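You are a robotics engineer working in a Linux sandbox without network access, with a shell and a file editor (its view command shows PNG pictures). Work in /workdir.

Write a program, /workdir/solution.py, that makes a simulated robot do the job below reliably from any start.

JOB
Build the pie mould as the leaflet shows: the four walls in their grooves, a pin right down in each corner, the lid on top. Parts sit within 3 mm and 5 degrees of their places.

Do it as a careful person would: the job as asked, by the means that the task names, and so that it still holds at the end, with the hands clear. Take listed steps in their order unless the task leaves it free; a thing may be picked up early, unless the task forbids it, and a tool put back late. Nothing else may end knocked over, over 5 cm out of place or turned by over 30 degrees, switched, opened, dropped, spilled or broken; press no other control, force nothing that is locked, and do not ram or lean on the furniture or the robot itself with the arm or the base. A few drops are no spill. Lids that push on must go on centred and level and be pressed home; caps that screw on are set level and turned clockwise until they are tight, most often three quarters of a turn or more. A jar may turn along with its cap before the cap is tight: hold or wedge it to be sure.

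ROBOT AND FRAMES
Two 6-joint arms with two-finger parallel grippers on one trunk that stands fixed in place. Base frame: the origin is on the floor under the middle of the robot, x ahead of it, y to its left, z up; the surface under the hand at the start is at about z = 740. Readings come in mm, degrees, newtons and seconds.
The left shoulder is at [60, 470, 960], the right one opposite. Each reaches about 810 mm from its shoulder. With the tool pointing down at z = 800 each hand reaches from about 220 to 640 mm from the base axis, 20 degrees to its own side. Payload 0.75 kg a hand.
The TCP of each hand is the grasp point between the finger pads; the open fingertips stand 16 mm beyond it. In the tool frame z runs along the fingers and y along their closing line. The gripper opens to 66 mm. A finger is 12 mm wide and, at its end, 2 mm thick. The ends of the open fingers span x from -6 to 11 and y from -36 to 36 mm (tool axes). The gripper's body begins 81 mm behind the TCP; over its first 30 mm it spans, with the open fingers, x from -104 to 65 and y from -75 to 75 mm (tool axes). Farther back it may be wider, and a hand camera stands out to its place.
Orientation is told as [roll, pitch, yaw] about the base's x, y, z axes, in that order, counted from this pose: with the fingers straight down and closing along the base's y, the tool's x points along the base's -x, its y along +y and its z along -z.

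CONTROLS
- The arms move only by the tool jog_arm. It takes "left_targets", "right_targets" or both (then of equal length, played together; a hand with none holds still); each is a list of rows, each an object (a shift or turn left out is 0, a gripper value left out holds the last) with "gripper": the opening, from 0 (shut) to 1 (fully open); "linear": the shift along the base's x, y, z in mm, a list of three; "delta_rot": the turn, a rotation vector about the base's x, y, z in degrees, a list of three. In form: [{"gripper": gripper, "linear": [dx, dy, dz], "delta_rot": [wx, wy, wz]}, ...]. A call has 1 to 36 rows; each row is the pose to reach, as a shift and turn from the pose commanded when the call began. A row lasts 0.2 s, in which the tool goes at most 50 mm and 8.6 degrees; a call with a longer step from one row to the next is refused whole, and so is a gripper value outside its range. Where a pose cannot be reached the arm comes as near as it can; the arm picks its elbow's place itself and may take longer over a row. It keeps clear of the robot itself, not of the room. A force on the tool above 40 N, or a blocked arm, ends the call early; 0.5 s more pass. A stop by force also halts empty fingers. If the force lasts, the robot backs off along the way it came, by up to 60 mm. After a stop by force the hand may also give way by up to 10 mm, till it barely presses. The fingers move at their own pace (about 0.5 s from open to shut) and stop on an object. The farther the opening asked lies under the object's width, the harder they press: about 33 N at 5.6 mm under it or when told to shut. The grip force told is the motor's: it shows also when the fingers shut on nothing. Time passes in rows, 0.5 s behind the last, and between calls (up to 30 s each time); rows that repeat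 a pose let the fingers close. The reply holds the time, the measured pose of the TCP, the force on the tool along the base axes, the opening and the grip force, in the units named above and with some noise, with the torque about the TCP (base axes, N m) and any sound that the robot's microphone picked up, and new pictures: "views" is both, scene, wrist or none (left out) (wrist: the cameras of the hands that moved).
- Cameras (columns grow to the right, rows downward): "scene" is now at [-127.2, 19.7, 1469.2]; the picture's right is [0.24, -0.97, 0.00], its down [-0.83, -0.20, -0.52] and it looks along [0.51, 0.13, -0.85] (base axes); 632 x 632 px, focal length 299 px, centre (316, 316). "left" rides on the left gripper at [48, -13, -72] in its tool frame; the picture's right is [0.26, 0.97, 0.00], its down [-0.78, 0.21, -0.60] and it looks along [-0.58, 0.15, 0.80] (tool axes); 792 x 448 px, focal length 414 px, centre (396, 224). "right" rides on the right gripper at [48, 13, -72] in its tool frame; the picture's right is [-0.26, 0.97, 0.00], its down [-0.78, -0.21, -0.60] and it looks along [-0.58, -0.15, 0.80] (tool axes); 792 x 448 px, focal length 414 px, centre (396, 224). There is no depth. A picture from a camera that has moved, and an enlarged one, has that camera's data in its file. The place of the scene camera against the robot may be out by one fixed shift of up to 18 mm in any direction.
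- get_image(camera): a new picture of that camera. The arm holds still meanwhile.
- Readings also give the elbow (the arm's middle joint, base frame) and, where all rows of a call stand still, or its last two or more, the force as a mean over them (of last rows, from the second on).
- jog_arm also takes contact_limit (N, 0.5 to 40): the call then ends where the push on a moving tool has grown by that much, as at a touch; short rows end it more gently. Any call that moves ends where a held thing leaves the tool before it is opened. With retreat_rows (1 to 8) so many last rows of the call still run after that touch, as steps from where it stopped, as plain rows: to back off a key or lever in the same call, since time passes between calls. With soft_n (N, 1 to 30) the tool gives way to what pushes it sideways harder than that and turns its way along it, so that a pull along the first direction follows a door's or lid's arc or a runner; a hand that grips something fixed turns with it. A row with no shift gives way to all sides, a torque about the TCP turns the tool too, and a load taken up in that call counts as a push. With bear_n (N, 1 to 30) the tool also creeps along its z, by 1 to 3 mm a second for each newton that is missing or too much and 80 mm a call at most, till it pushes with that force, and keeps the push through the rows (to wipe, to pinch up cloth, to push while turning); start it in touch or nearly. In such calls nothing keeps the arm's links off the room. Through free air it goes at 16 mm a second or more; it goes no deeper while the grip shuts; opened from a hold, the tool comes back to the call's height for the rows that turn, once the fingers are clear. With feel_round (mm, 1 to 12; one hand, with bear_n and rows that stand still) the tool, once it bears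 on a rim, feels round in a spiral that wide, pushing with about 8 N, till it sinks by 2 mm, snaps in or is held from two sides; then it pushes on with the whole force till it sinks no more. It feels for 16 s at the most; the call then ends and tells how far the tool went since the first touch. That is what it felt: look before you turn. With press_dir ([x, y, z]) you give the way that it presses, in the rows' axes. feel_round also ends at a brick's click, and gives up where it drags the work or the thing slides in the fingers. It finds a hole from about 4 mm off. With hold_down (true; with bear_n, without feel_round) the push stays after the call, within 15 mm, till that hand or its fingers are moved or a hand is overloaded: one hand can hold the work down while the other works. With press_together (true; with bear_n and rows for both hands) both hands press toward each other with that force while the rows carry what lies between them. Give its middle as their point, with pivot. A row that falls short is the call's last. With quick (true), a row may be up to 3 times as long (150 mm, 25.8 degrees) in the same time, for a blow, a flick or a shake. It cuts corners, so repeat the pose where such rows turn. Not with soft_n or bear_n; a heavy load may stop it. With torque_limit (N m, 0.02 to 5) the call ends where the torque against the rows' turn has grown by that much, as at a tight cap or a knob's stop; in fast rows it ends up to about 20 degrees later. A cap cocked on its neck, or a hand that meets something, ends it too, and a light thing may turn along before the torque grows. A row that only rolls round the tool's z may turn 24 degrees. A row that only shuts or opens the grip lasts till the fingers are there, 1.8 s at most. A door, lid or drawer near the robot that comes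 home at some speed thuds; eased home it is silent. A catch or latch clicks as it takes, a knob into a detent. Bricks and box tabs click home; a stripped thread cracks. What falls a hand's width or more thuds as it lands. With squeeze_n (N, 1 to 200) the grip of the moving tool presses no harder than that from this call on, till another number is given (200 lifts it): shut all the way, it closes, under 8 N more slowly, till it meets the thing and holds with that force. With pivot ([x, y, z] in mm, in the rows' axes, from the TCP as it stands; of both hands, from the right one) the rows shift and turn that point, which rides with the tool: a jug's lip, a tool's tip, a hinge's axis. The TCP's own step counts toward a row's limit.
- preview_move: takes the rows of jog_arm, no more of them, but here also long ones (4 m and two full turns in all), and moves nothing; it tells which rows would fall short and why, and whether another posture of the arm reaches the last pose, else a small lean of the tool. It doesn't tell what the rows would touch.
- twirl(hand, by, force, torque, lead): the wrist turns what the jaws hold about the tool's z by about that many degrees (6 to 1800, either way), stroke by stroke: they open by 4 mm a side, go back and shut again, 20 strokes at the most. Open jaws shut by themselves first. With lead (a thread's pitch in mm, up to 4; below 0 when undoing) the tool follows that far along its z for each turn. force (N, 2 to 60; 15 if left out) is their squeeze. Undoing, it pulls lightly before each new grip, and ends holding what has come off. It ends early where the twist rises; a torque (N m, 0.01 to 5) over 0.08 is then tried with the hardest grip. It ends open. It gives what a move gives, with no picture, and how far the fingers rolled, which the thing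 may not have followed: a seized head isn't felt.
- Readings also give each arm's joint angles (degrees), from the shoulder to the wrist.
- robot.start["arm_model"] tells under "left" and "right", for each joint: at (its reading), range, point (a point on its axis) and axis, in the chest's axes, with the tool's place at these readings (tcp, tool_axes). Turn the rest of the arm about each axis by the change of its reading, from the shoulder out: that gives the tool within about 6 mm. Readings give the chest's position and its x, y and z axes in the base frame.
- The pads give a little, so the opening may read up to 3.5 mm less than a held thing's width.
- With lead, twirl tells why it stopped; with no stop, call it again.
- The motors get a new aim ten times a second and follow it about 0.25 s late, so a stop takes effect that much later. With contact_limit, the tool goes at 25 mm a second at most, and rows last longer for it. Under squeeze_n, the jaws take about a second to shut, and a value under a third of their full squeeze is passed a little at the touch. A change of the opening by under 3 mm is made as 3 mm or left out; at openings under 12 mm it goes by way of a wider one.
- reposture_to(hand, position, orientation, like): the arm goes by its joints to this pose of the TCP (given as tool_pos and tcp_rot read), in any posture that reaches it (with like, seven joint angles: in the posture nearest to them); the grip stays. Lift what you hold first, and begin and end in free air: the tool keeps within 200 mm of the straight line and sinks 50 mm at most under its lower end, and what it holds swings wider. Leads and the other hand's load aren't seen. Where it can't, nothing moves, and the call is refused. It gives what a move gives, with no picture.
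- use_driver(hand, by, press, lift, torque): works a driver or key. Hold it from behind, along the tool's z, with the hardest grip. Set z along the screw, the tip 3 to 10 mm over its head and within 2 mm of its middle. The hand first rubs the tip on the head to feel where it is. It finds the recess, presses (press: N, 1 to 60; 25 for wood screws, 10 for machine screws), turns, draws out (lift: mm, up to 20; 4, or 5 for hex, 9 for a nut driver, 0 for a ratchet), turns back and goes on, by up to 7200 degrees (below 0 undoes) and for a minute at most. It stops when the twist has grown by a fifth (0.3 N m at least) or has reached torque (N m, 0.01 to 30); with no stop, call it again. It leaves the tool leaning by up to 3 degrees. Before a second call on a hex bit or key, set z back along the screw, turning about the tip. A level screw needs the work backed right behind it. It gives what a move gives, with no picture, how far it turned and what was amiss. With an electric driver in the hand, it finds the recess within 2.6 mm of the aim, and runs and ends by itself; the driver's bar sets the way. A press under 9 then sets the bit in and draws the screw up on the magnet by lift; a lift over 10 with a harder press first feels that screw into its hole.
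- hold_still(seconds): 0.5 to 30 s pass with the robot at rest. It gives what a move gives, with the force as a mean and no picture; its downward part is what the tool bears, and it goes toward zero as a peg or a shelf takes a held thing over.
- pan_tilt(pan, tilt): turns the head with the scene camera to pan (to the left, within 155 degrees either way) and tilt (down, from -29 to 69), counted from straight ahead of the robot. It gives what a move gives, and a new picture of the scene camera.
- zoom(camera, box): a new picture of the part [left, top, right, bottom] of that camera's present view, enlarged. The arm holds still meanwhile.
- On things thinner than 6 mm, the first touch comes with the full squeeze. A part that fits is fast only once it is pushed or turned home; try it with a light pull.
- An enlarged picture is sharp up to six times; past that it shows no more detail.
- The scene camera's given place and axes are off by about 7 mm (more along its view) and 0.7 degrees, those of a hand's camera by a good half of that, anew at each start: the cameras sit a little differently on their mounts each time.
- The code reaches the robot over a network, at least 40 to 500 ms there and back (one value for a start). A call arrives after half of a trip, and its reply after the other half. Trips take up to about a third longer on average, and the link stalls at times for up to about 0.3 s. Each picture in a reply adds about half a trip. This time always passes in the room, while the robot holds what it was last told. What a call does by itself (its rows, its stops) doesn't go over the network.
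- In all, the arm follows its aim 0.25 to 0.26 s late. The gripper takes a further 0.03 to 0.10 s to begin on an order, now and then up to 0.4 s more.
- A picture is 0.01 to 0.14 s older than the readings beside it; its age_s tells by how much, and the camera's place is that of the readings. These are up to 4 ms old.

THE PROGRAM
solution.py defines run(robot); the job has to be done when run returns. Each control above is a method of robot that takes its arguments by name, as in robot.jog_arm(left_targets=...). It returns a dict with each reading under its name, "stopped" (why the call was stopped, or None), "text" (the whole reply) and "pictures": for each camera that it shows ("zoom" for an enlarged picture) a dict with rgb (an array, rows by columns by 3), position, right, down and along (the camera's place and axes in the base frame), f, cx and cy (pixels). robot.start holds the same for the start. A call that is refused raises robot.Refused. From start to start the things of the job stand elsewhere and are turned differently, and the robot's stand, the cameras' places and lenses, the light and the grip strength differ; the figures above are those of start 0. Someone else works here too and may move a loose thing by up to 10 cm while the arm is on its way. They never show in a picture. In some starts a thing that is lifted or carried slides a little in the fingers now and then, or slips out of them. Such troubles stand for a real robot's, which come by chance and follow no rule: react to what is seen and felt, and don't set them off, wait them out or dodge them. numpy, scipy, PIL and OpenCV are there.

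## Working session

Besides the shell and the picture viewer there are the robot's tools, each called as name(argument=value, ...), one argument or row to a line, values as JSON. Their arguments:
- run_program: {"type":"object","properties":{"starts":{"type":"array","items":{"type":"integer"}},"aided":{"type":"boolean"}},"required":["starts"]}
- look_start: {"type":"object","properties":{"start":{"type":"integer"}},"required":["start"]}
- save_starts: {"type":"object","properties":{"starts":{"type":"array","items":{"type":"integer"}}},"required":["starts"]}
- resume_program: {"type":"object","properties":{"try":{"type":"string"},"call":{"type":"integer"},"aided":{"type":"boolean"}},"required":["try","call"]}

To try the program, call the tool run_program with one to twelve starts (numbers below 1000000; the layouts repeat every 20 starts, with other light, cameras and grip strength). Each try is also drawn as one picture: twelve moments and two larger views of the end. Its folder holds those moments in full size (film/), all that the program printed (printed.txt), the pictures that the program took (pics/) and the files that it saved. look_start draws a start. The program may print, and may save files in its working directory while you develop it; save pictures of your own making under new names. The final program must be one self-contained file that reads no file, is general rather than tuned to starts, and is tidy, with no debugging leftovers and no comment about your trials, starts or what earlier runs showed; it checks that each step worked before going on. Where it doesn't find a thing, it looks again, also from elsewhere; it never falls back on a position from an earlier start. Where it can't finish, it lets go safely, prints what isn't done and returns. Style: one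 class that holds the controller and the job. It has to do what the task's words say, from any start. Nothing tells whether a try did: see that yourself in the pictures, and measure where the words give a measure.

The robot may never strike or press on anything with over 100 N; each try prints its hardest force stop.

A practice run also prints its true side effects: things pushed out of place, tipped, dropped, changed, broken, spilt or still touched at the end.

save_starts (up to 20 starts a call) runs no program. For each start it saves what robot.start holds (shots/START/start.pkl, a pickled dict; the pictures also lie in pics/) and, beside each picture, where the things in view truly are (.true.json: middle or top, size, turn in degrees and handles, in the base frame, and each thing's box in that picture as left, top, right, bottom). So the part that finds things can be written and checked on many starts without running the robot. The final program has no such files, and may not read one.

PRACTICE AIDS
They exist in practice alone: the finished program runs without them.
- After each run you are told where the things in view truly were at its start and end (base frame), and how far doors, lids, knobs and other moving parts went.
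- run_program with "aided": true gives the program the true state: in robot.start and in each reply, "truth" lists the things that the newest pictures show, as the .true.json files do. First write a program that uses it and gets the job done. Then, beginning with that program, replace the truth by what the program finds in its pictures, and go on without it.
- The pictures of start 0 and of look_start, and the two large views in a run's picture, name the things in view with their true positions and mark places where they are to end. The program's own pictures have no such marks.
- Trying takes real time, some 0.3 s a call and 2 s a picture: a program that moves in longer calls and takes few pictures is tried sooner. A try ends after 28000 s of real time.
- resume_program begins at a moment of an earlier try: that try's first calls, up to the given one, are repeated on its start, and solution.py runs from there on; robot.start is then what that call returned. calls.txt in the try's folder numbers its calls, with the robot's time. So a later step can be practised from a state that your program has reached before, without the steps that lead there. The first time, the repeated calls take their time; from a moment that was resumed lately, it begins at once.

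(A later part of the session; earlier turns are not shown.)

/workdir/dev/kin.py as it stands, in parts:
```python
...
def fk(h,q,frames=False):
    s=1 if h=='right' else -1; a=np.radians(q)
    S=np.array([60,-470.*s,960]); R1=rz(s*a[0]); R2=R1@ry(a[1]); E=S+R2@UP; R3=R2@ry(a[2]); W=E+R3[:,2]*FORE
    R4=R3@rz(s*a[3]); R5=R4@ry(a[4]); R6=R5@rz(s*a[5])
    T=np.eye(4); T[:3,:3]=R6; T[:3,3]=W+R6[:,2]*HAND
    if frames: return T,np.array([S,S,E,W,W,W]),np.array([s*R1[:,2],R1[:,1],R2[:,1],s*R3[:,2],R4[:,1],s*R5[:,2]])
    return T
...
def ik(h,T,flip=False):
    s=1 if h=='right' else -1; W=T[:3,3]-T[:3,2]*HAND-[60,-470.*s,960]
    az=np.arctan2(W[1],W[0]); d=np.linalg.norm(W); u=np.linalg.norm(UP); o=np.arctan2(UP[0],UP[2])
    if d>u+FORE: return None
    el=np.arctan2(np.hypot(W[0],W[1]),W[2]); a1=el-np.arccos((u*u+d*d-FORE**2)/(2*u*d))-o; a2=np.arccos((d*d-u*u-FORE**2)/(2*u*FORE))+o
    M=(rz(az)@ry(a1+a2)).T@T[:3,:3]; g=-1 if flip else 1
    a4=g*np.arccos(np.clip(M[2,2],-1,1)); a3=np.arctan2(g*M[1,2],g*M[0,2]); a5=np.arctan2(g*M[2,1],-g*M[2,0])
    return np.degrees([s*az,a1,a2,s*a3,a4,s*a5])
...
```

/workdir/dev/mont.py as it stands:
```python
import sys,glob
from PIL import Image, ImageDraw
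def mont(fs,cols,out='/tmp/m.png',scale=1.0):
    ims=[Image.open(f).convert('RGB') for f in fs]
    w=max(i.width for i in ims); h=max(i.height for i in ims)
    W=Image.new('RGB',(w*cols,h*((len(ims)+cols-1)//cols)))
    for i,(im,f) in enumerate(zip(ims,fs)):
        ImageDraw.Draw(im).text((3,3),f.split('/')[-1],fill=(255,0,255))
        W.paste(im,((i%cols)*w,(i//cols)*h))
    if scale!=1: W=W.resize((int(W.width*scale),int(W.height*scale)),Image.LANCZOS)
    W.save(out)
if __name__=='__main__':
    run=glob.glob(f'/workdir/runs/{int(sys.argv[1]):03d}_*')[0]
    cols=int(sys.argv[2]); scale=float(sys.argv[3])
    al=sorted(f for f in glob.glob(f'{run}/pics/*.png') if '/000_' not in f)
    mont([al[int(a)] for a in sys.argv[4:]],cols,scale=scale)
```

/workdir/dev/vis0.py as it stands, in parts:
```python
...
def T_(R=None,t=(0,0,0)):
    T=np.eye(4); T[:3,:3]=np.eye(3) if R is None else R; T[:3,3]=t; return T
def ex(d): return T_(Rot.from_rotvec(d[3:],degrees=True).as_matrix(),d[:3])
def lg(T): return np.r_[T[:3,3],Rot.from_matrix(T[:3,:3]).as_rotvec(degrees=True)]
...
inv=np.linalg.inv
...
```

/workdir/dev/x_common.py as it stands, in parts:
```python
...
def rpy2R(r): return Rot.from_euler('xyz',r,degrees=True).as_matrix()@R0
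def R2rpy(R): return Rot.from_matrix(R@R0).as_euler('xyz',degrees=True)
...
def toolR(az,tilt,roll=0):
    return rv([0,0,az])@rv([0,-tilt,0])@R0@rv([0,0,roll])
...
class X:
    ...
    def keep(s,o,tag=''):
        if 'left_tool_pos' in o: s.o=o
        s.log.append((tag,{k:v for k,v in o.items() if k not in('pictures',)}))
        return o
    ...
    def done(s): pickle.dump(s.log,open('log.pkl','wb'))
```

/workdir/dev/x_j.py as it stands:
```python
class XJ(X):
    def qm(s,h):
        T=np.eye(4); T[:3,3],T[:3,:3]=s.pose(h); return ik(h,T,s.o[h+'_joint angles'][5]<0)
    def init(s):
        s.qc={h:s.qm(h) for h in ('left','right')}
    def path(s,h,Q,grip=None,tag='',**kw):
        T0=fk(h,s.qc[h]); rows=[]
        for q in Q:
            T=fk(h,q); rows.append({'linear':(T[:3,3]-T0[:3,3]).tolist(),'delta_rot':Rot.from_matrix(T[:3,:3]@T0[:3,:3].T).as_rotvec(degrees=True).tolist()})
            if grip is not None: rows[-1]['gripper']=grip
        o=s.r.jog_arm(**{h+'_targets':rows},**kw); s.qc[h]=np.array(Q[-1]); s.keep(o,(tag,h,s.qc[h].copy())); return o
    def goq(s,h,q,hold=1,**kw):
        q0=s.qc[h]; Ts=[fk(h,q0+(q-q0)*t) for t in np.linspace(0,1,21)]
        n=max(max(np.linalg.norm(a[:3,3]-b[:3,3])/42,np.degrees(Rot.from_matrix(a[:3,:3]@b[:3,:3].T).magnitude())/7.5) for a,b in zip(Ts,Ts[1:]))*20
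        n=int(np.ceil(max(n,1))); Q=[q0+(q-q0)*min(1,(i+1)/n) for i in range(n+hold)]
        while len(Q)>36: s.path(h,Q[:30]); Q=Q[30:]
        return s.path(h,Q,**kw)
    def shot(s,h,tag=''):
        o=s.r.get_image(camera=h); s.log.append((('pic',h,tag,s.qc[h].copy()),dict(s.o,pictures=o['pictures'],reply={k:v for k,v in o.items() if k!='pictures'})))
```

```bash
cd /workdir/dev; cat > an3c.py <<'EOF'
import pickle
from kin import *
from vis0 import *
from x_common import rpy2R
np.set_printoptions(suppress=True,linewidth=200,precision=2)
XN={}
for h in ('left','right'):
    X=[]
    for s in range(20):
        st=pickle.load(open(f'/workdir/shots/{s}/start.pkl','rb')); p=st['pictures'][h]
        R=np.c_[p['right'],p['down'],p['along']]; u,_,v=np.linalg.svd(R)
        X.append(lg(inv(T_(rpy2R(st[h+'_tcp_rot']),st[h+'_tool_pos']))@T_(u@v,p['position'])))
    print(h,np.round(np.mean(X,0),3).tolist(),np.std(X,0)); XN[h]=ex(np.mean(X,0))
out=pickle.load(open('an3.pkl','rb'))
def err(A,B): return np.r_[A[:3,3]-B[:3,3],Rot.from_matrix(A[:3,:3]@B[:3,:3].T).as_rotvec(degrees=True)]
def grav(h,q):
    T,P,A=fk(h,q,True); W=P[3]; E=P[2]
    ms=[((P[1]+E)/2,.8,1),((E+W)/2,.7,2),(W+T[:3,2]*90,.9,5)]
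    return np.array([sum(np.cross(p-P[j],[0,0,-9.81*m])@A[j] for p,m,k in ms if k>=j) for j in range(6)])/1000
from scipy.optimize import least_squares
for run,D in out.items():
  for h in ('left','right'):
    d=[e for e in D if e['h']==h and e['tag']=='pose']; Tx=XN[h]
    Ts=[e['Tc']@inv(Tx) for e in d]; Q=[ik(h,T) for T in Ts]; print(run,h)
    for mode in ('','s','sg','sk','sgk','sl','sglk'):
        def res(x):
            r=[]
            for e,q in zip(d,Q):
                dq=x[:6]+(x[12:18]*grav(h,q) if 'g' in mode else 0)+(x[24:30]*np.radians(q-[40,15,90,0,70,0]) if 'k' in mode else 0)
                T,P,A=fk(h,q+dq,True); T=T@Tx@ex(x[6:12])
                if 's' in mode: T[:3,3]+=x[18:21]
                if 'l' in mode: T[:3,3]+=x[21]*(P[2]-P[1])/300+x[22]*(P[3]-P[2])/300
                r.append(err(e['Tt']@inv(Tx),T@inv(Tx))*[1,1,1,4,4,4])
            return np.r_[np.ravel(r),x*np.r_[[.05]*6,[.03]*3,[.3]*3,[.3]*6,[.02]*6,[.1]*6]]
        s=least_squares(res,np.zeros(30)); r=s.fun[:-30].reshape(-1,6)/[1,1,1,4,4,4]
        print('  ',mode.ljust(5),'rms',r.std(0),s.x[:12] if mode in('s','sglk') else '',s.x[12:] if mode in ('sglk',) else s.x[18:21])
EOF
python3 an3c.py
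```

```text
left [48.315, -12.751, -71.174, -31.177, -23.949, 72.444] [0.55 0.55 0.27 0.06 0.06 0.07]
right [48.237, 12.785, -71.598, -25.679, -33.342, 100.795] [0.47 0.41 0.14 0.05 0.05 0.07]
005_start4 left
         rms [0.6  0.37 0.37 0.11 0.19 0.04]  [0. 0. 0.]
   s     rms [0.44 0.35 0.37 0.11 0.19 0.04] [ 0.17  0.06  0.23 -0.78 -0.59  0.52 -2.15  2.79 12.83 -0.14 -0.06 -0.04] [-0.84 -1.27  1.17]
   sg    rms [0.46 0.33 0.36 0.11 0.16 0.04]  [-0.3  -1.58 -0.77]
   sk    rms [0.43 0.36 0.38 0.1  0.16 0.05]  [-0.18 -1.6  -0.12]
   sgk   rms [0.45 0.36 0.33 0.1  0.16 0.05]  [-0.18 -1.88 -0.78]
   sl    rms [0.42 0.35 0.35 0.11 0.19 0.04]  [-0.58 -1.15  0.05]
   sglk  rms [0.41 0.36 0.31 0.11 0.16 0.04] [ 0.18 -0.22  1.25 -0.83 -0.59  0.53 -2.24  3.24 12.11 -0.22 -0.08 -0.06] [ 0.    0.   -0.2   0.04 -0.35 -0.   -1.29 -0.87 -1.9   2.09  0.95  0.   -0.1  -0.24 -0.41  0.31 -0.15 -0.02]
005_start4 right
         rms [0.7  0.49 1.03 0.12 0.12 0.09]  [0. 0. 0.]
   s     rms [0.58 0.55 1.02 0.11 0.11 0.05] [ 0.48  0.46 -0.47 -1.38  0.39 -0.57  0.71  0.74 -1.13 -0.04  0.05  0.01] [0.3  0.85 2.09]
   sg    rms [0.57 0.55 1.01 0.08 0.12 0.06]  [0.4  0.93 2.24]
   sk    rms [0.52 0.47 1.05 0.1  0.11 0.05]  [0.67 1.09 2.55]
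   sgk   rms [0.46 0.49 1.03 0.09 0.11 0.06]  [0.68 1.45 2.85]
   sl    rms [0.51 0.48 1.03 0.11 0.11 0.05]  [-0.18  0.22  1.48]
   sglk  rms [0.51 0.47 0.89 0.09 0.1  0.05] [ 0.45  0.82  1.   -1.34  0.07 -0.64  0.74  0.53 -0.72 -0.05  0.05  0.01] [ 0.   -0.15 -0.14  0.29 -1.2   0.   -0.21  0.35 -3.4   6.77  0.85 -0.   -0.05 -0.31 -1.11 -0.02 -0.74 -0.02]
005_start11 left
         rms [0.64 1.05 1.01 0.15 0.16 0.05]  [0. 0. 0.]
   s     rms [0.32 0.63 0.48 0.14 0.13 0.06] [ 0.4  -0.04  0.29 -1.35 -2.14  3.5   4.29 -1.8  -6.65 -0.29  0.25  0.01] [-5.06 -0.5   1.85]
   sg    rms [0.34 0.64 0.47 0.14 0.11 0.06]  [-4.79 -0.67  1.11]
   sk    rms [0.29 0.54 0.46 0.13 0.11 0.08]  [-4.1  -1.3   1.31]
   sgk   rms [0.29 0.54 0.46 0.13 0.1  0.07]  [-4.25 -1.11  2.1 ]
   sl    rms [0.29 0.55 0.49 0.14 0.12 0.06]  [-6.54  0.53  2.28]
   sglk  rms [0.24 0.52 0.47 0.13 0.1  0.06] [ 0.42  0.78 -0.69 -1.34 -2.17  3.51  4.29 -2.67 -4.93 -0.25  0.25  0.02] [-0.   -0.2   0.41  0.64 -0.72  0.   -6.36  0.57  1.97  2.01  2.23  0.    0.06  1.01 -0.2   0.29 -0.39  0.02]
005_start11 right
         rms [0.75 1.62 0.81 0.1  0.18 0.16]  [0. 0. 0.]
   s     rms [0.55 0.39 0.4  0.1  0.17 0.07] [ 0.05  0.33  0.04 -0.5   1.46 -2.74  3.5   4.2  -0.03  0.42  0.17 -0.01] [5.47 0.69 3.64]
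   sg    rms [0.55 0.4  0.36 0.1  0.17 0.07]  [5.68 1.03 2.99]
   sk    rms [0.56 0.37 0.38 0.1  0.16 0.07]  [5.63 0.97 3.08]
   sgk   rms [0.57 0.37 0.32 0.1  0.16 0.07]  [5.5  0.87 3.34]
   sl    rms [0.56 0.37 0.39 0.1  0.17 0.07]  [5.22 0.52 3.18]
   sglk  rms [0.56 0.38 0.33 0.09 0.15 0.08] [ 0.04 -0.17 -0.44 -0.5   1.61 -2.75  3.56  4.07  0.28  0.42  0.16 -0.01] [-0.    0.03  0.16 -0.05  0.09  0.    7.31  2.36  4.06 -1.98 -0.9   0.    0.28  0.49  0.5  -0.04  0.2   0.03]
```

```bash
cd /workdir/dev; python3 - <<'EOF'
import pickle
from kin import *
from vis0 import *
np.set_printoptions(suppress=True,linewidth=200,precision=2)
out=pickle.load(open('an3.pkl','rb'))
for run in out:
  D=out[run]
  X=np.array([lg(inv(e['T'])@e['Tc']) for e in D if e['tag']!='pose']); print(X.mean(0),X.std(0))
D=out['005_start11']
for e in D:
    if e['tag']=='pose' and e['h']=='left': print(lg(inv(e['T'])@e['Tc'])-[48,-13,-72,-31.17,-23.95,72.45], e['T'][:3,:3].T@[0,0,-1], np.round(ik('left',e['T'])))
EOF
```

```text
[ 48.93 -12.4  -71.49 -31.06 -23.89  72.51] [0.22 0.13 0.25 0.07 0.06 0.03]
[ 48.25 -13.47 -71.   -31.14 -23.92  72.49] [0.2  0.19 0.15 0.04 0.04 0.04]
[ 0.91  0.39  1.1  -0.09 -0.04 -0.02] [-0.12  0.19  0.97] [34. 27. 80.  8. 63. 86.]
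[ 0.49  0.79  1.07  0.01 -0.11  0.01] [-0.09  0.01  1.  ] [ 30.  27.  81.   2.  67. 154.]
[-0.   -0.4   1.11  0.06  0.06  0.03] [0.17 0.03 0.98] [ 29.  -3. 125.  10.  53. -49.]
[-0.69  1.17  0.81  0.04 -0.09  0.04] [-0.54  0.02  0.84] [  39.   27.   86.  -24.   40. -137.]
[ 0.24 -0.27  0.75 -0.01  0.01 -0.03] [-0.38 -0.    0.93] [32. 34. 69. 15. 93. 44.]
[ 0.89  0.18  0.93 -0.03 -0.05 -0.02] [-0.05 -0.01  1.  ] [ 52.  41.  58.   2.  79. 125.]
[-0.28  0.13  0.94  0.09 -0.07 -0.01] [-0.08  0.05  1.  ] [ 27.  31.  64.  -4.  88. -84.]
[-0.27 -0.1   0.8   0.04 -0.01 -0.03] [-0.29  0.02  0.96] [ 52.  44.  46.   1. 106.   0.]
[-0.23  0.09  0.78  0.12 -0.03 -0.01] [-0.02  0.09  1.  ] [ 28.  43.  50.  -1.  92. -95.]
[ 0.18 -0.7   0.78  0.08  0.08 -0.02] [0.15 0.02 0.99] [ 22.  -9. 124.   6.  57. -29.]
[ 0.11  0.8   0.87 -0.02 -0.13 -0.06] [-0.23  0.01  0.97] [ 28.  20.  79.   3.  69. 163.]
[ 0.74 -0.44  0.48 -0.03  0.02  0.02] [0.19 0.02 0.98] [ 34.  -2. 125.   0.  46.   2.]
[-1.04 -0.03  0.48  0.04  0.01  0.03] [-0.48  0.03  0.88] [ 48.  27.  87. -21.  87. -46.]
[ 0.14 -0.33  0.85  0.03  0.04 -0.  ] [0.02 0.01 1.  ] [56. 14. 96.  0. 68. 11.]
[ 0.63 -0.75  1.07 -0.    0.08  0.03] [0.27 0.01 0.96] [ 46. -13. 139.  -1.  39.   6.]
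[ 1.04 -0.74  0.78 -0.05  0.05  0.02] [0.37 0.01 0.93] [ 42.  -5. 132. -16.  34.  37.]
```

```bash
cd /workdir; cat > dev/x4.py <<'EOF'
def TT(R,p):
    T=np.eye(4); T[:3,:3]=R; T[:3,3]=p; return T
def run(robot):
    np.set_printoptions(suppress=True,linewidth=200,precision=2)
    x=XJ(robot); x.init(); h='left'
    def show(t):
        q=x.qm(h); Tm=fk(h,q); Tc=fk(h,x.qc[h])
        print(t,x.o['clock'],q-x.qc[h],Tm[:3,3]-Tc[:3,3],x.o[h+'_ft_force'],x.o[h+'_wrist_torque'])
    T=TT(toolR(-90,30),[500,100,900]); q0=ik(h,T)
    o=robot.reposture_to(hand=h,position=T[:3,3].tolist(),orientation=R2rpy(T[:3,:3]).tolist(),like=np.insert(q0,2,0).tolist())
    x.keep(o); x.qc[h]=q0; print(q0); show('rep')
    for k in range(6): x.keep(robot.hold_still(seconds=.5)); show('hold')
    for k in range(6): x.path(h,[q0]); show('zero')
    def at(d): return ik(h,TT(T[:3,:3],T[:3,3]+d))
    for k in range(1,13):
        x.path(h,[at([0,0,-k*1.5])]); show('down')
        if k%3==0: x.keep(robot.hold_still(seconds=1)); show('  hold')
    for rep in range(3):
        x.path(h,[at([0,0,-18+k*6]) for k in range(1,7)]); show('up')
        x.keep(robot.hold_still(seconds=1)); show('  hold')
        x.path(h,[at([0,0,18-k*1.0]) for k in range(1,37)]); show('slowdown')
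        x.keep(robot.hold_still(seconds=1)); show('  hold')
    for rep in range(4):
        q1=at([0,0,-18]); A=np.array([1,1.2,1,1,1,1.5])
        x.path(h,[q1+A*(-1)**k*(1-k/14) for k in range(15)]); show('dither')
        x.keep(robot.hold_still(seconds=1)); show('  hold')
    for k in range(1,9):
        x.path(h,[at([k*1.,0,-18])]*2); show('x')
    x.done()
EOF
cat dev/x_common.py dev/kin.py dev/x_j.py dev/x4.py > solution.py
```

```text
(no output)
```

run_program(
  starts=[11],
)

```text
start 11: the program ran to its end; ended at 116 s after 57 calls; force stops 0; side effects: none; picture: runs/006_start11/film.png
truly, at the start (base frame, mm): long mould wall middle [345.0, 265.0, 788.0], turned -90.0 degrees; short mould wall middle [465.0, 325.0, 788.0], turned -90.0 degrees; long mould wall middle [405.0, 265.0, 788.0], turned -90.0 degrees; short mould wall middle [465.0, 203.0, 788.0], turned -90.0 degrees; corner pin middle [344.0, -140.0, 792.0], turned -90.0 degrees; corner pin middle [344.0, -185.0, 792.0], turned -90.0 degrees; corner pin middle [344.0, -231.0, 792.0], turned -90.0 degrees; corner pin middle [344.0, -275.0, 792.0], turned -90.0 degrees; wooden mould lid middle [440.0, -205.0, 773.0], turned -90.0 degrees; mould board middle [480.0, 30.0, 761.0], turned -90.0 degrees; mould base middle [510.0, 30.0, 759.0], turned -90.0 degrees
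truly, at the end (base frame, mm): long mould wall middle [345.0, 265.0, 788.0], turned -90.0 degrees; short mould wall middle [465.0, 325.0, 788.0], turned -90.0 degrees; long mould wall middle [405.0, 265.0, 788.0], turned -90.0 degrees; short mould wall middle [465.0, 203.0, 788.0], turned -90.0 degrees; corner pin middle [344.0, -140.0, 792.0], turned -90.0 degrees; corner pin middle [344.0, -185.0, 792.0], turned -90.0 degrees; corner pin middle [344.0, -231.0, 792.0], turned -90.0 degrees; corner pin middle [344.0, -275.0, 792.0], turned -90.0 degrees; wooden mould lid middle [440.0, -205.0, 773.0], turned -90.0 degrees; mould base middle [510.0, 30.0, 759.0], turned -90.0 degrees; mould board middle [480.0, 30.0, 761.0], turned -90.0 degrees; leaflet middle [812.0, 23.0, 873.0], turned -96.0 degrees
-6.2   3.6 -26.7] [0.7, -0.3, -5.2] [-0.08, -0.06, -0.01]
  hold 57.4 [ 0.04  1.88  1.22  0.   -0.11 -0.38] [ -6.1   3.4 -25.7] [0.6, -1.2, -4.7] [-0.11, -0.07, 0.01]
slowdown 65.7 [ 0.02  0.41  0.32 -0.21  0.16  0.08] [-2.3  1.6 -6.3] [1.6, -1.2, 3.4] [0.08, 0.14, -0.01]
  hold 67.7 [ 0.03  0.46  0.29 -0.29  0.22  0.21] [-2.4  1.8 -6.8] [0.2, -0.4, 4.0] [0.09, 0.1, 0.02]
up 69.8 [ 0.05  2.12  1.11 -0.05 -0.14 -0.31] [ -5.8   3.3 -27.4] [0.7, -0.3, -4.5] [-0.07, -0.09, 0.0]
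  hold 71.7 [-0.    1.98  1.19  0.02 -0.15 -0.45] [ -5.7   3.6 -26.4] [0.8, -0.4, -4.0] [-0.08, -0.11, -0.04]
slowdown 79.8 [ 0.01  0.54  0.   -0.28  0.28  0.28] [-1.4  1.3 -5.9] [0.7, -1.0, 3.0] [0.1, 0.1, -0.05]
  hold 81.7 [ 0.    0.55  0.06 -0.22  0.32  0.21] [-1.8  1.4 -6.3] [1.6, -0.4, 3.5] [0.1, 0.09, 0.02]
dither 85.7 [ 0.22  1.03  0.75 -0.46 -0.05  0.32] [ -5.3   2.1 -15.1] [0.2, -0.7, -0.8] [0.01, 0.11, 0.09]
  hold 87.6 [ 0.21  1.07  0.66 -0.46  0.05  0.24] [ -5.2   2.1 -15. ] [-0.1, 0.2, -0.4] [-0.01, 0.12, 0.06]
dither 91.6 [ 0.07  1.09  1.01 -0.16 -0.46 -0.03] [ -4.4   2.9 -16.6] [7.7, -5.4, -0.6] [0.07, 0.17, 0.04]
  hold 93.5 [ 0.07  1.09  1.01 -0.16 -0.46 -0.03] [ -4.4   2.9 -16.6] [4.1, -1.9, -1.6] [0.02, 0.04, 0.03]
dither 97.4 [ 0.04  1.26  0.74 -0.17 -0.31 -0.09] [ -3.8   2.7 -16.8] [5.0, -3.4, -0.4] [0.08, 0.11, -0.02]
  hold 99.3 [ 0.03  1.25  0.76 -0.17 -0.32 -0.11] [ -3.8   2.8 -16.8] [3.6, -2.6, -0.5] [0.13, 0.11, -0.02]
dither 103.3 [ 0.26  1.47  0.45 -0.32  0.09  0.04] [ -5.5   1.2 -17.6] [3.4, -3.3, -1.9] [-0.05, -0.05, -0.02]
  hold 105.3 [ 0.26  1.44  0.49 -0.33  0.04  0.13] [ -5.4   1.3 -17.5] [1.3, -1.3, -1.1] [-0.05, -0.05, -0.01]
x 106.6 [ 0.3   1.25  0.81 -0.26  0.    0.07] [ -6.7   1.4 -17.4] [-2.8, 0.8, -1.6] [-0.09, -0.11, 0.01]
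x 107.9 [ 0.37  1.03  1.16 -0.27 -0.23  0.08] [ -7.5   1.4 -17.1] [-4.7, 2.6, -2.4] [-0.07, -0.09, -0.01]
x 109.2 [ 0.38  0.85  1.23 -0.22 -0.23  0.02] [ -7.7   1.2 -15.7] [-7.0, 3.4, -0.9] [-0.07, -0.05, -0.01]
x 110.5 [ 0.25  0.76  1.19 -0.13 -0.08 -0.09] [ -7.1   1.9 -14.5] [-8.3, 4.9, -0.9] [-0.07, -0.08, 0.06]
x 111.8 [ 0.31  0.51  1.15 -0.19 -0.09 -0.06] [ -6.9   1.3 -12. ] [-9.4, 5.1, 0.5] [-0.11, -0.07, -0.04]
x 113.1 [ 0.36  0.52  0.94 -0.29  0.02  0.03] [ -6.6   0.7 -11. ] [-10.7, 6.2, 0.6] [-0.1, -0.09, 0.0]
x 114.4 [ 0.33  0.46  1.09 -0.27 -0.09  0.04] [ -6.6   1.1 -11.2] [-9.9, 6.6, 1.3] [-0.11, -0.09, 0.0]
x 115.7 [ 0.38  0.38  1.26 -0.25 -0.2   0.03] [ -7.2   0.9 -11.4] [-10.7, 5.8, 0.8] [-0.08, -0.1, -0.01]
```

```bash
cd /workdir; cat runs/006_start11/printed.txt | head -36
```

```text
[ 31.55  37.48  69.76  29.62  59.57 -70.73]
rep 2.4 [ 0.22  0.4   1.14 -0.04  0.12  0.18] [ -6.7   1.6 -10.8] [-9.7, 5.3, 1.5] [0.12, 0.1, 0.03]
hold 3.8 [ 0.22  0.41  1.08 -0.01 -0.01  0.1 ] [ -6.1   1.2 -10.4] [-9.7, 6.3, 0.3] [-0.04, 0.03, 0.11]
hold 5.1 [ 0.21  0.44  1.01 -0.02  0.04  0.11] [ -5.9   1.2 -10.3] [-9.4, 4.5, 0.3] [0.01, 0.0, 0.07]
hold 6.7 [ 0.21  0.48  0.93 -0.03  0.07  0.13] [ -5.7   1.1 -10.3] [-8.4, 4.9, 1.2] [-0.02, 0.03, 0.1]
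hold 8.1 [ 0.17  0.51  0.87 -0.03  0.11  0.11] [ -5.4   1.3 -10.3] [-7.8, 5.0, 0.4] [-0.03, 0.02, 0.06]
hold 9.6 [ 0.17  0.53  0.84 -0.04  0.13  0.11] [ -5.3   1.3 -10.3] [-8.0, 4.1, 0.3] [-0.02, 0.01, 0.07]
hold 11.0 [ 0.18  0.51  0.89 -0.07  0.01  0.13] [ -5.1   1.3 -10.3] [-7.0, 3.7, 0.9] [-0.03, 0.02, 0.12]
zero 12.2 [ 0.17  0.52  0.86 -0.08  0.02  0.13] [ -5.    1.3 -10.3] [-7.1, 3.3, 0.9] [-0.02, 0.05, 0.05]
zero 13.2 [ 0.16  0.53  0.84 -0.07  0.04  0.12] [ -4.9   1.4 -10.3] [-5.5, 3.9, 0.9] [-0.04, 0.05, 0.07]
zero 14.4 [ 0.17  0.57  0.82 -0.07  0.02  0.13] [ -4.9   1.2 -10.5] [-5.1, 2.9, 0.5] [-0.02, 0.03, 0.09]
zero 15.6 [ 0.17  0.59  0.8  -0.07  0.02  0.13] [ -4.8   1.2 -10.6] [-4.9, 2.9, 1.1] [-0.03, 0.05, 0.09]
zero 16.7 [ 0.17  0.59  0.8  -0.07  0.02  0.13] [ -4.8   1.2 -10.6] [-6.1, 2.9, 0.9] [-0.01, 0.04, 0.09]
zero 17.9 [ 0.16  0.61  0.76 -0.08  0.04  0.13] [ -4.7   1.2 -10.6] [-4.9, 2.4, 0.9] [-0.03, 0.06, 0.08]
down 19.0 [ 0.16  0.53  0.62 -0.14  0.23  0.25] [-4.6  1.2 -9.2] [-5.9, 2.9, 1.9] [0.04, 0.05, 0.07]
down 20.1 [ 0.12  0.6   0.45 -0.16  0.33  0.27] [-4.1  1.3 -9. ] [-5.7, 3.0, 2.1] [0.05, 0.1, 0.05]
down 21.2 [ 0.13  0.69  0.25 -0.29  0.5   0.3 ] [-3.9  1.3 -9. ] [-5.4, 3.8, 2.5] [0.11, 0.12, 0.01]
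  hold 23.1 [ 0.12  0.72  0.23 -0.29  0.5   0.3 ] [-3.8  1.3 -9.1] [-5.5, 2.5, 1.6] [0.07, 0.11, 0.05]
down 24.2 [ 0.1   0.61  0.16 -0.31  0.45  0.36] [-3.1  1.2 -7.6] [-1.8, 0.3, 2.3] [0.17, 0.08, -0.03]
down 25.4 [ 0.13  0.67  0.03 -0.35  0.43  0.35] [-2.8  0.8 -7.6] [-3.6, 2.1, 2.2] [0.09, 0.12, 0.01]
down 26.5 [ 0.1   0.61 -0.08 -0.26  0.35  0.35] [-1.9  0.4 -6.1] [-0.3, 0.0, 3.6] [0.12, 0.08, -0.01]
  hold 28.4 [ 0.13  0.65  0.08 -0.31  0.2   0.32] [-2.2  0.6 -7.4] [-2.5, 0.4, 1.5] [0.04, 0.02, 0.03]
down 29.5 [ 0.13  0.61 -0.09 -0.36  0.43  0.35] [-2.2  0.5 -6.2] [-0.9, -0.1, 2.7] [0.1, 0.06, 0.0]
down 30.6 [ 0.11  0.7  -0.17 -0.28  0.3   0.28] [-1.5  0.2 -6.5] [0.0, 0.2, 3.1] [0.1, 0.12, 0.02]
down 31.8 [ 0.1   0.64 -0.16 -0.3   0.34  0.31] [-1.6  0.3 -6. ] [0.1, -0.9, 3.6] [0.07, 0.13, 0.0]
  hold 33.7 [ 0.07  0.68 -0.11 -0.23  0.38  0.2 ] [-1.8  0.6 -6.6] [0.6, -1.7, 3.0] [0.09, 0.12, 0.02]
down 34.8 [ 0.13  0.73 -0.2  -0.36  0.41  0.35] [-1.9  0.3 -6.8] [-0.5, 0.2, 3.2] [0.14, 0.13, -0.02]
down 36.0 [ 0.09  0.63  0.   -0.23  0.26  0.28] [-2.   0.6 -6.7] [0.7, -0.6, 2.9] [0.08, 0.13, 0.0]
down 37.1 [ 0.09  0.54  0.15 -0.23  0.17  0.18] [-2.2  0.8 -6.6] [0.9, -1.2, 4.3] [0.11, 0.1, 0.04]
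  hold 39.0 [ 0.09  0.57  0.26 -0.28  0.12  0.23] [-2.5  1.2 -7.6] [-3.3, 1.1, 2.7] [0.04, -0.02, 0.05]
up 41.1 [ 0.07  2.25  0.75 -0.1   0.09 -0.25] [ -5.4   2.7 -26.8] [0.2, -0.7, -4.4] [-0.1, -0.07, -0.03]
  hold 43.1 [ 0.05  2.14  0.77 -0.03  0.09 -0.36] [ -5.3   2.7 -25.8] [1.3, -0.5, -5.6] [-0.09, -0.07, -0.03]
slowdown 51.2 [ 0.05  0.41  0.23 -0.24  0.22  0.16] [-2.3  1.3 -5.9] [0.8, -0.4, 3.6] [0.14, 0.11, 0.0]
  hold 53.3 [ 0.08  0.43  0.29 -0.31  0.22  0.29] [-2.7  1.4 -6.5] [-0.2, -0.5, 2.9] [0.12, 0.1, 0.0]
up 55.5 [ 0.04  1.97  1.24 -0.05 -0.12 -0.3 ] [ -6.2   3.6 -26.7] [0.7, -0.3, -5.2] [-0.08, -0.06, -0.01]
  hold 57.4 [ 0.04  1.88  1.22  0.   -0.11 -0.38] [ -6.1   3.4 -25.7] [0.6, -1.2, -4.7] [-0.11, -0.07, 0.01]
```

```bash
cd /workdir; cat > dev/x5.py <<'EOF'
def TT(R,p):
    T=np.eye(4); T[:3,:3]=R; T[:3,3]=p; return T
def run(robot):
    x=XJ(robot); x.init()
    for h,sg in (('left',1),('right',-1)):
        x.goq(h,ik(h,TT(toolR(0,-15),[470,sg*400,930])))
    for h in ('left','right'):
        for g in (1,.75,.5,.3,.1,0):
            x.path(h,[x.qc[h]]*5,grip=g); x.shot(h,g)
        x.path(h,[x.qc[h]]*5,grip=1)
    # the right camera looks at the left hand, with the kit behind it
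    x.goq('right',ik('right',TT(toolR(70,15),[400,-170,1000])))
    for az,tilt,g in ((0,0,1),(-30,0,1),(-100,0,1),(-100,-20,.3),(-160,0,0),(40,0,0)):
        x.goq('left',ik('left',TT(toolR(az,tilt),[430,60,880])),grip=g,hold=4); x.shot('right',('side',g)); x.shot('left',('own',g))
    x.done()
EOF
cat dev/x_common.py dev/kin.py dev/x_j.py dev/x5.py > solution.py
```

```text
(no output)
```

run_program(
  starts=[4],
)

```text
start 4: the program crashed; ended at 50 s after 38 calls; force stops 0; side effects: none; picture: runs/007_start4/film.png
truly, at the start (base frame, mm): long mould wall middle [295.0, 265.0, 788.0], turned -90.0 degrees; short mould wall middle [415.0, 325.0, 788.0], turned -90.0 degrees; long mould wall middle [355.0, 265.0, 788.0], turned -90.0 degrees; short mould wall middle [415.0, 203.0, 788.0], turned -90.0 degrees; corner pin middle [294.0, -140.0, 792.0], turned -90.0 degrees; corner pin middle [294.0, -185.0, 792.0], turned -90.0 degrees; corner pin middle [294.0, -231.0, 792.0], turned -90.0 degrees; corner pin middle [294.0, -275.0, 792.0], turned -90.0 degrees; wooden mould lid middle [390.0, -205.0, 773.0], turned -90.0 degrees; mould board middle [430.0, 30.0, 761.0], turned -90.0 degrees; mould base middle [460.0, 30.0, 759.0], turned -90.0 degrees
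truly, at the end (base frame, mm): long mould wall middle [295.0, 265.0, 788.0], turned -90.0 degrees; short mould wall middle [415.0, 325.0, 788.0], turned -90.0 degrees; long mould wall middle [355.0, 265.0, 788.0], turned -90.0 degrees; short mould wall middle [415.0, 203.0, 788.0], turned -90.0 degrees; corner pin middle [294.0, -140.0, 792.0], turned -90.0 degrees; corner pin middle [294.0, -185.0, 792.0], turned -90.0 degrees; corner pin middle [294.0, -231.0, 792.0], turned -90.0 degrees; corner pin middle [294.0, -275.0, 792.0], turned -90.0 degrees; wooden mould lid middle [390.0, -205.0, 773.0], turned -90.0 degrees; mould base middle [460.0, 30.0, 759.0], turned -90.0 degrees; mould board middle [430.0, 30.0, 761.0], turned -90.0 degrees; leaflet middle [745.0, 73.0, 873.0], turned -95.0 degrees
Traceback (most recent call last):
  File "solution.py", line 100, in run
    x.goq('left',ik('left',TT(toolR(az,tilt),[430,60,880])),grip=g,hold=4); x.shot('right',('side',g)); x.shot('left',('own',g))
    ~~~~~^^^^^^^^^^^^^^^^^^^^^^^^^^^^^^^^^^^^^^^^^^^^^^^^^^^^^^^^^^^^^^^^^
  File "solution.py", line 80, in goq
    q0=s.qc[h]; Ts=[fk(h,q0+(q-q0)*t) for t in np.linspace(0,1,21)]
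                             ~^~~
TypeError: unsupported operand type(s) for -: 'NoneType' and 'float'
```

```bash
cd /workdir; python3 dev/mont.py 7 3 0.75 0 2 3 4 12 14 16 18 20
```

```text
Traceback (most recent call last):
  File "/workdir/dev/mont.py", line 16, in <module>
    mont([al[int(a)] for a in sys.argv[4:]],cols,scale=scale)
          ~~^^^^^^^^
IndexError: list index out of range
```

View /tmp/m.png

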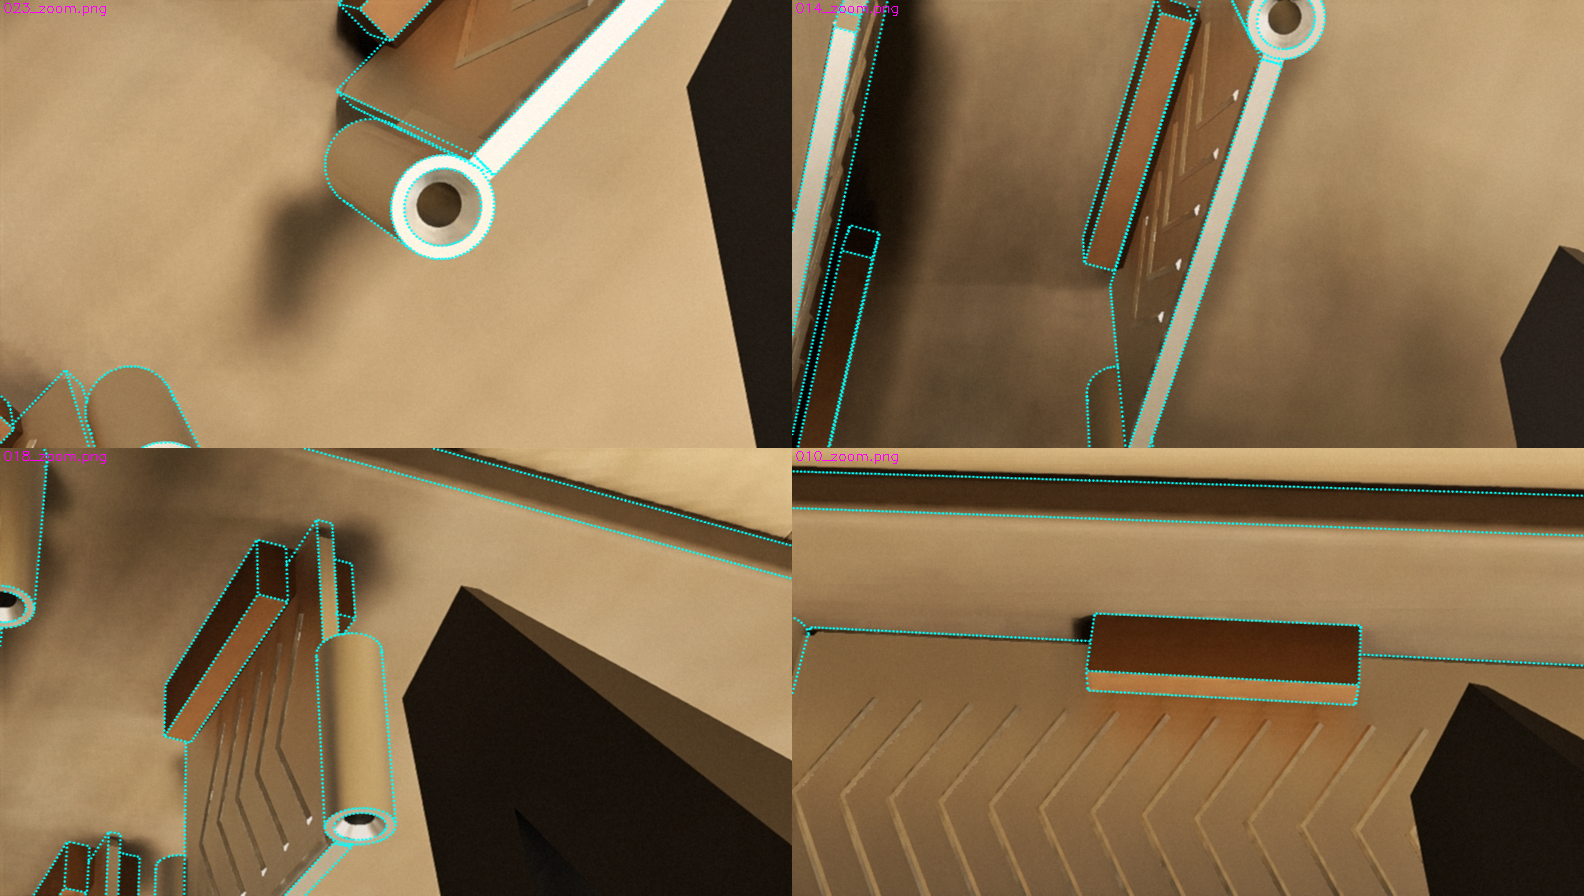

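```bash
cd /workdir; python3 dev/mont.py 7 3 0.75 0 2 3 4 8 10 12 14 16
```

```text
(no output)
```

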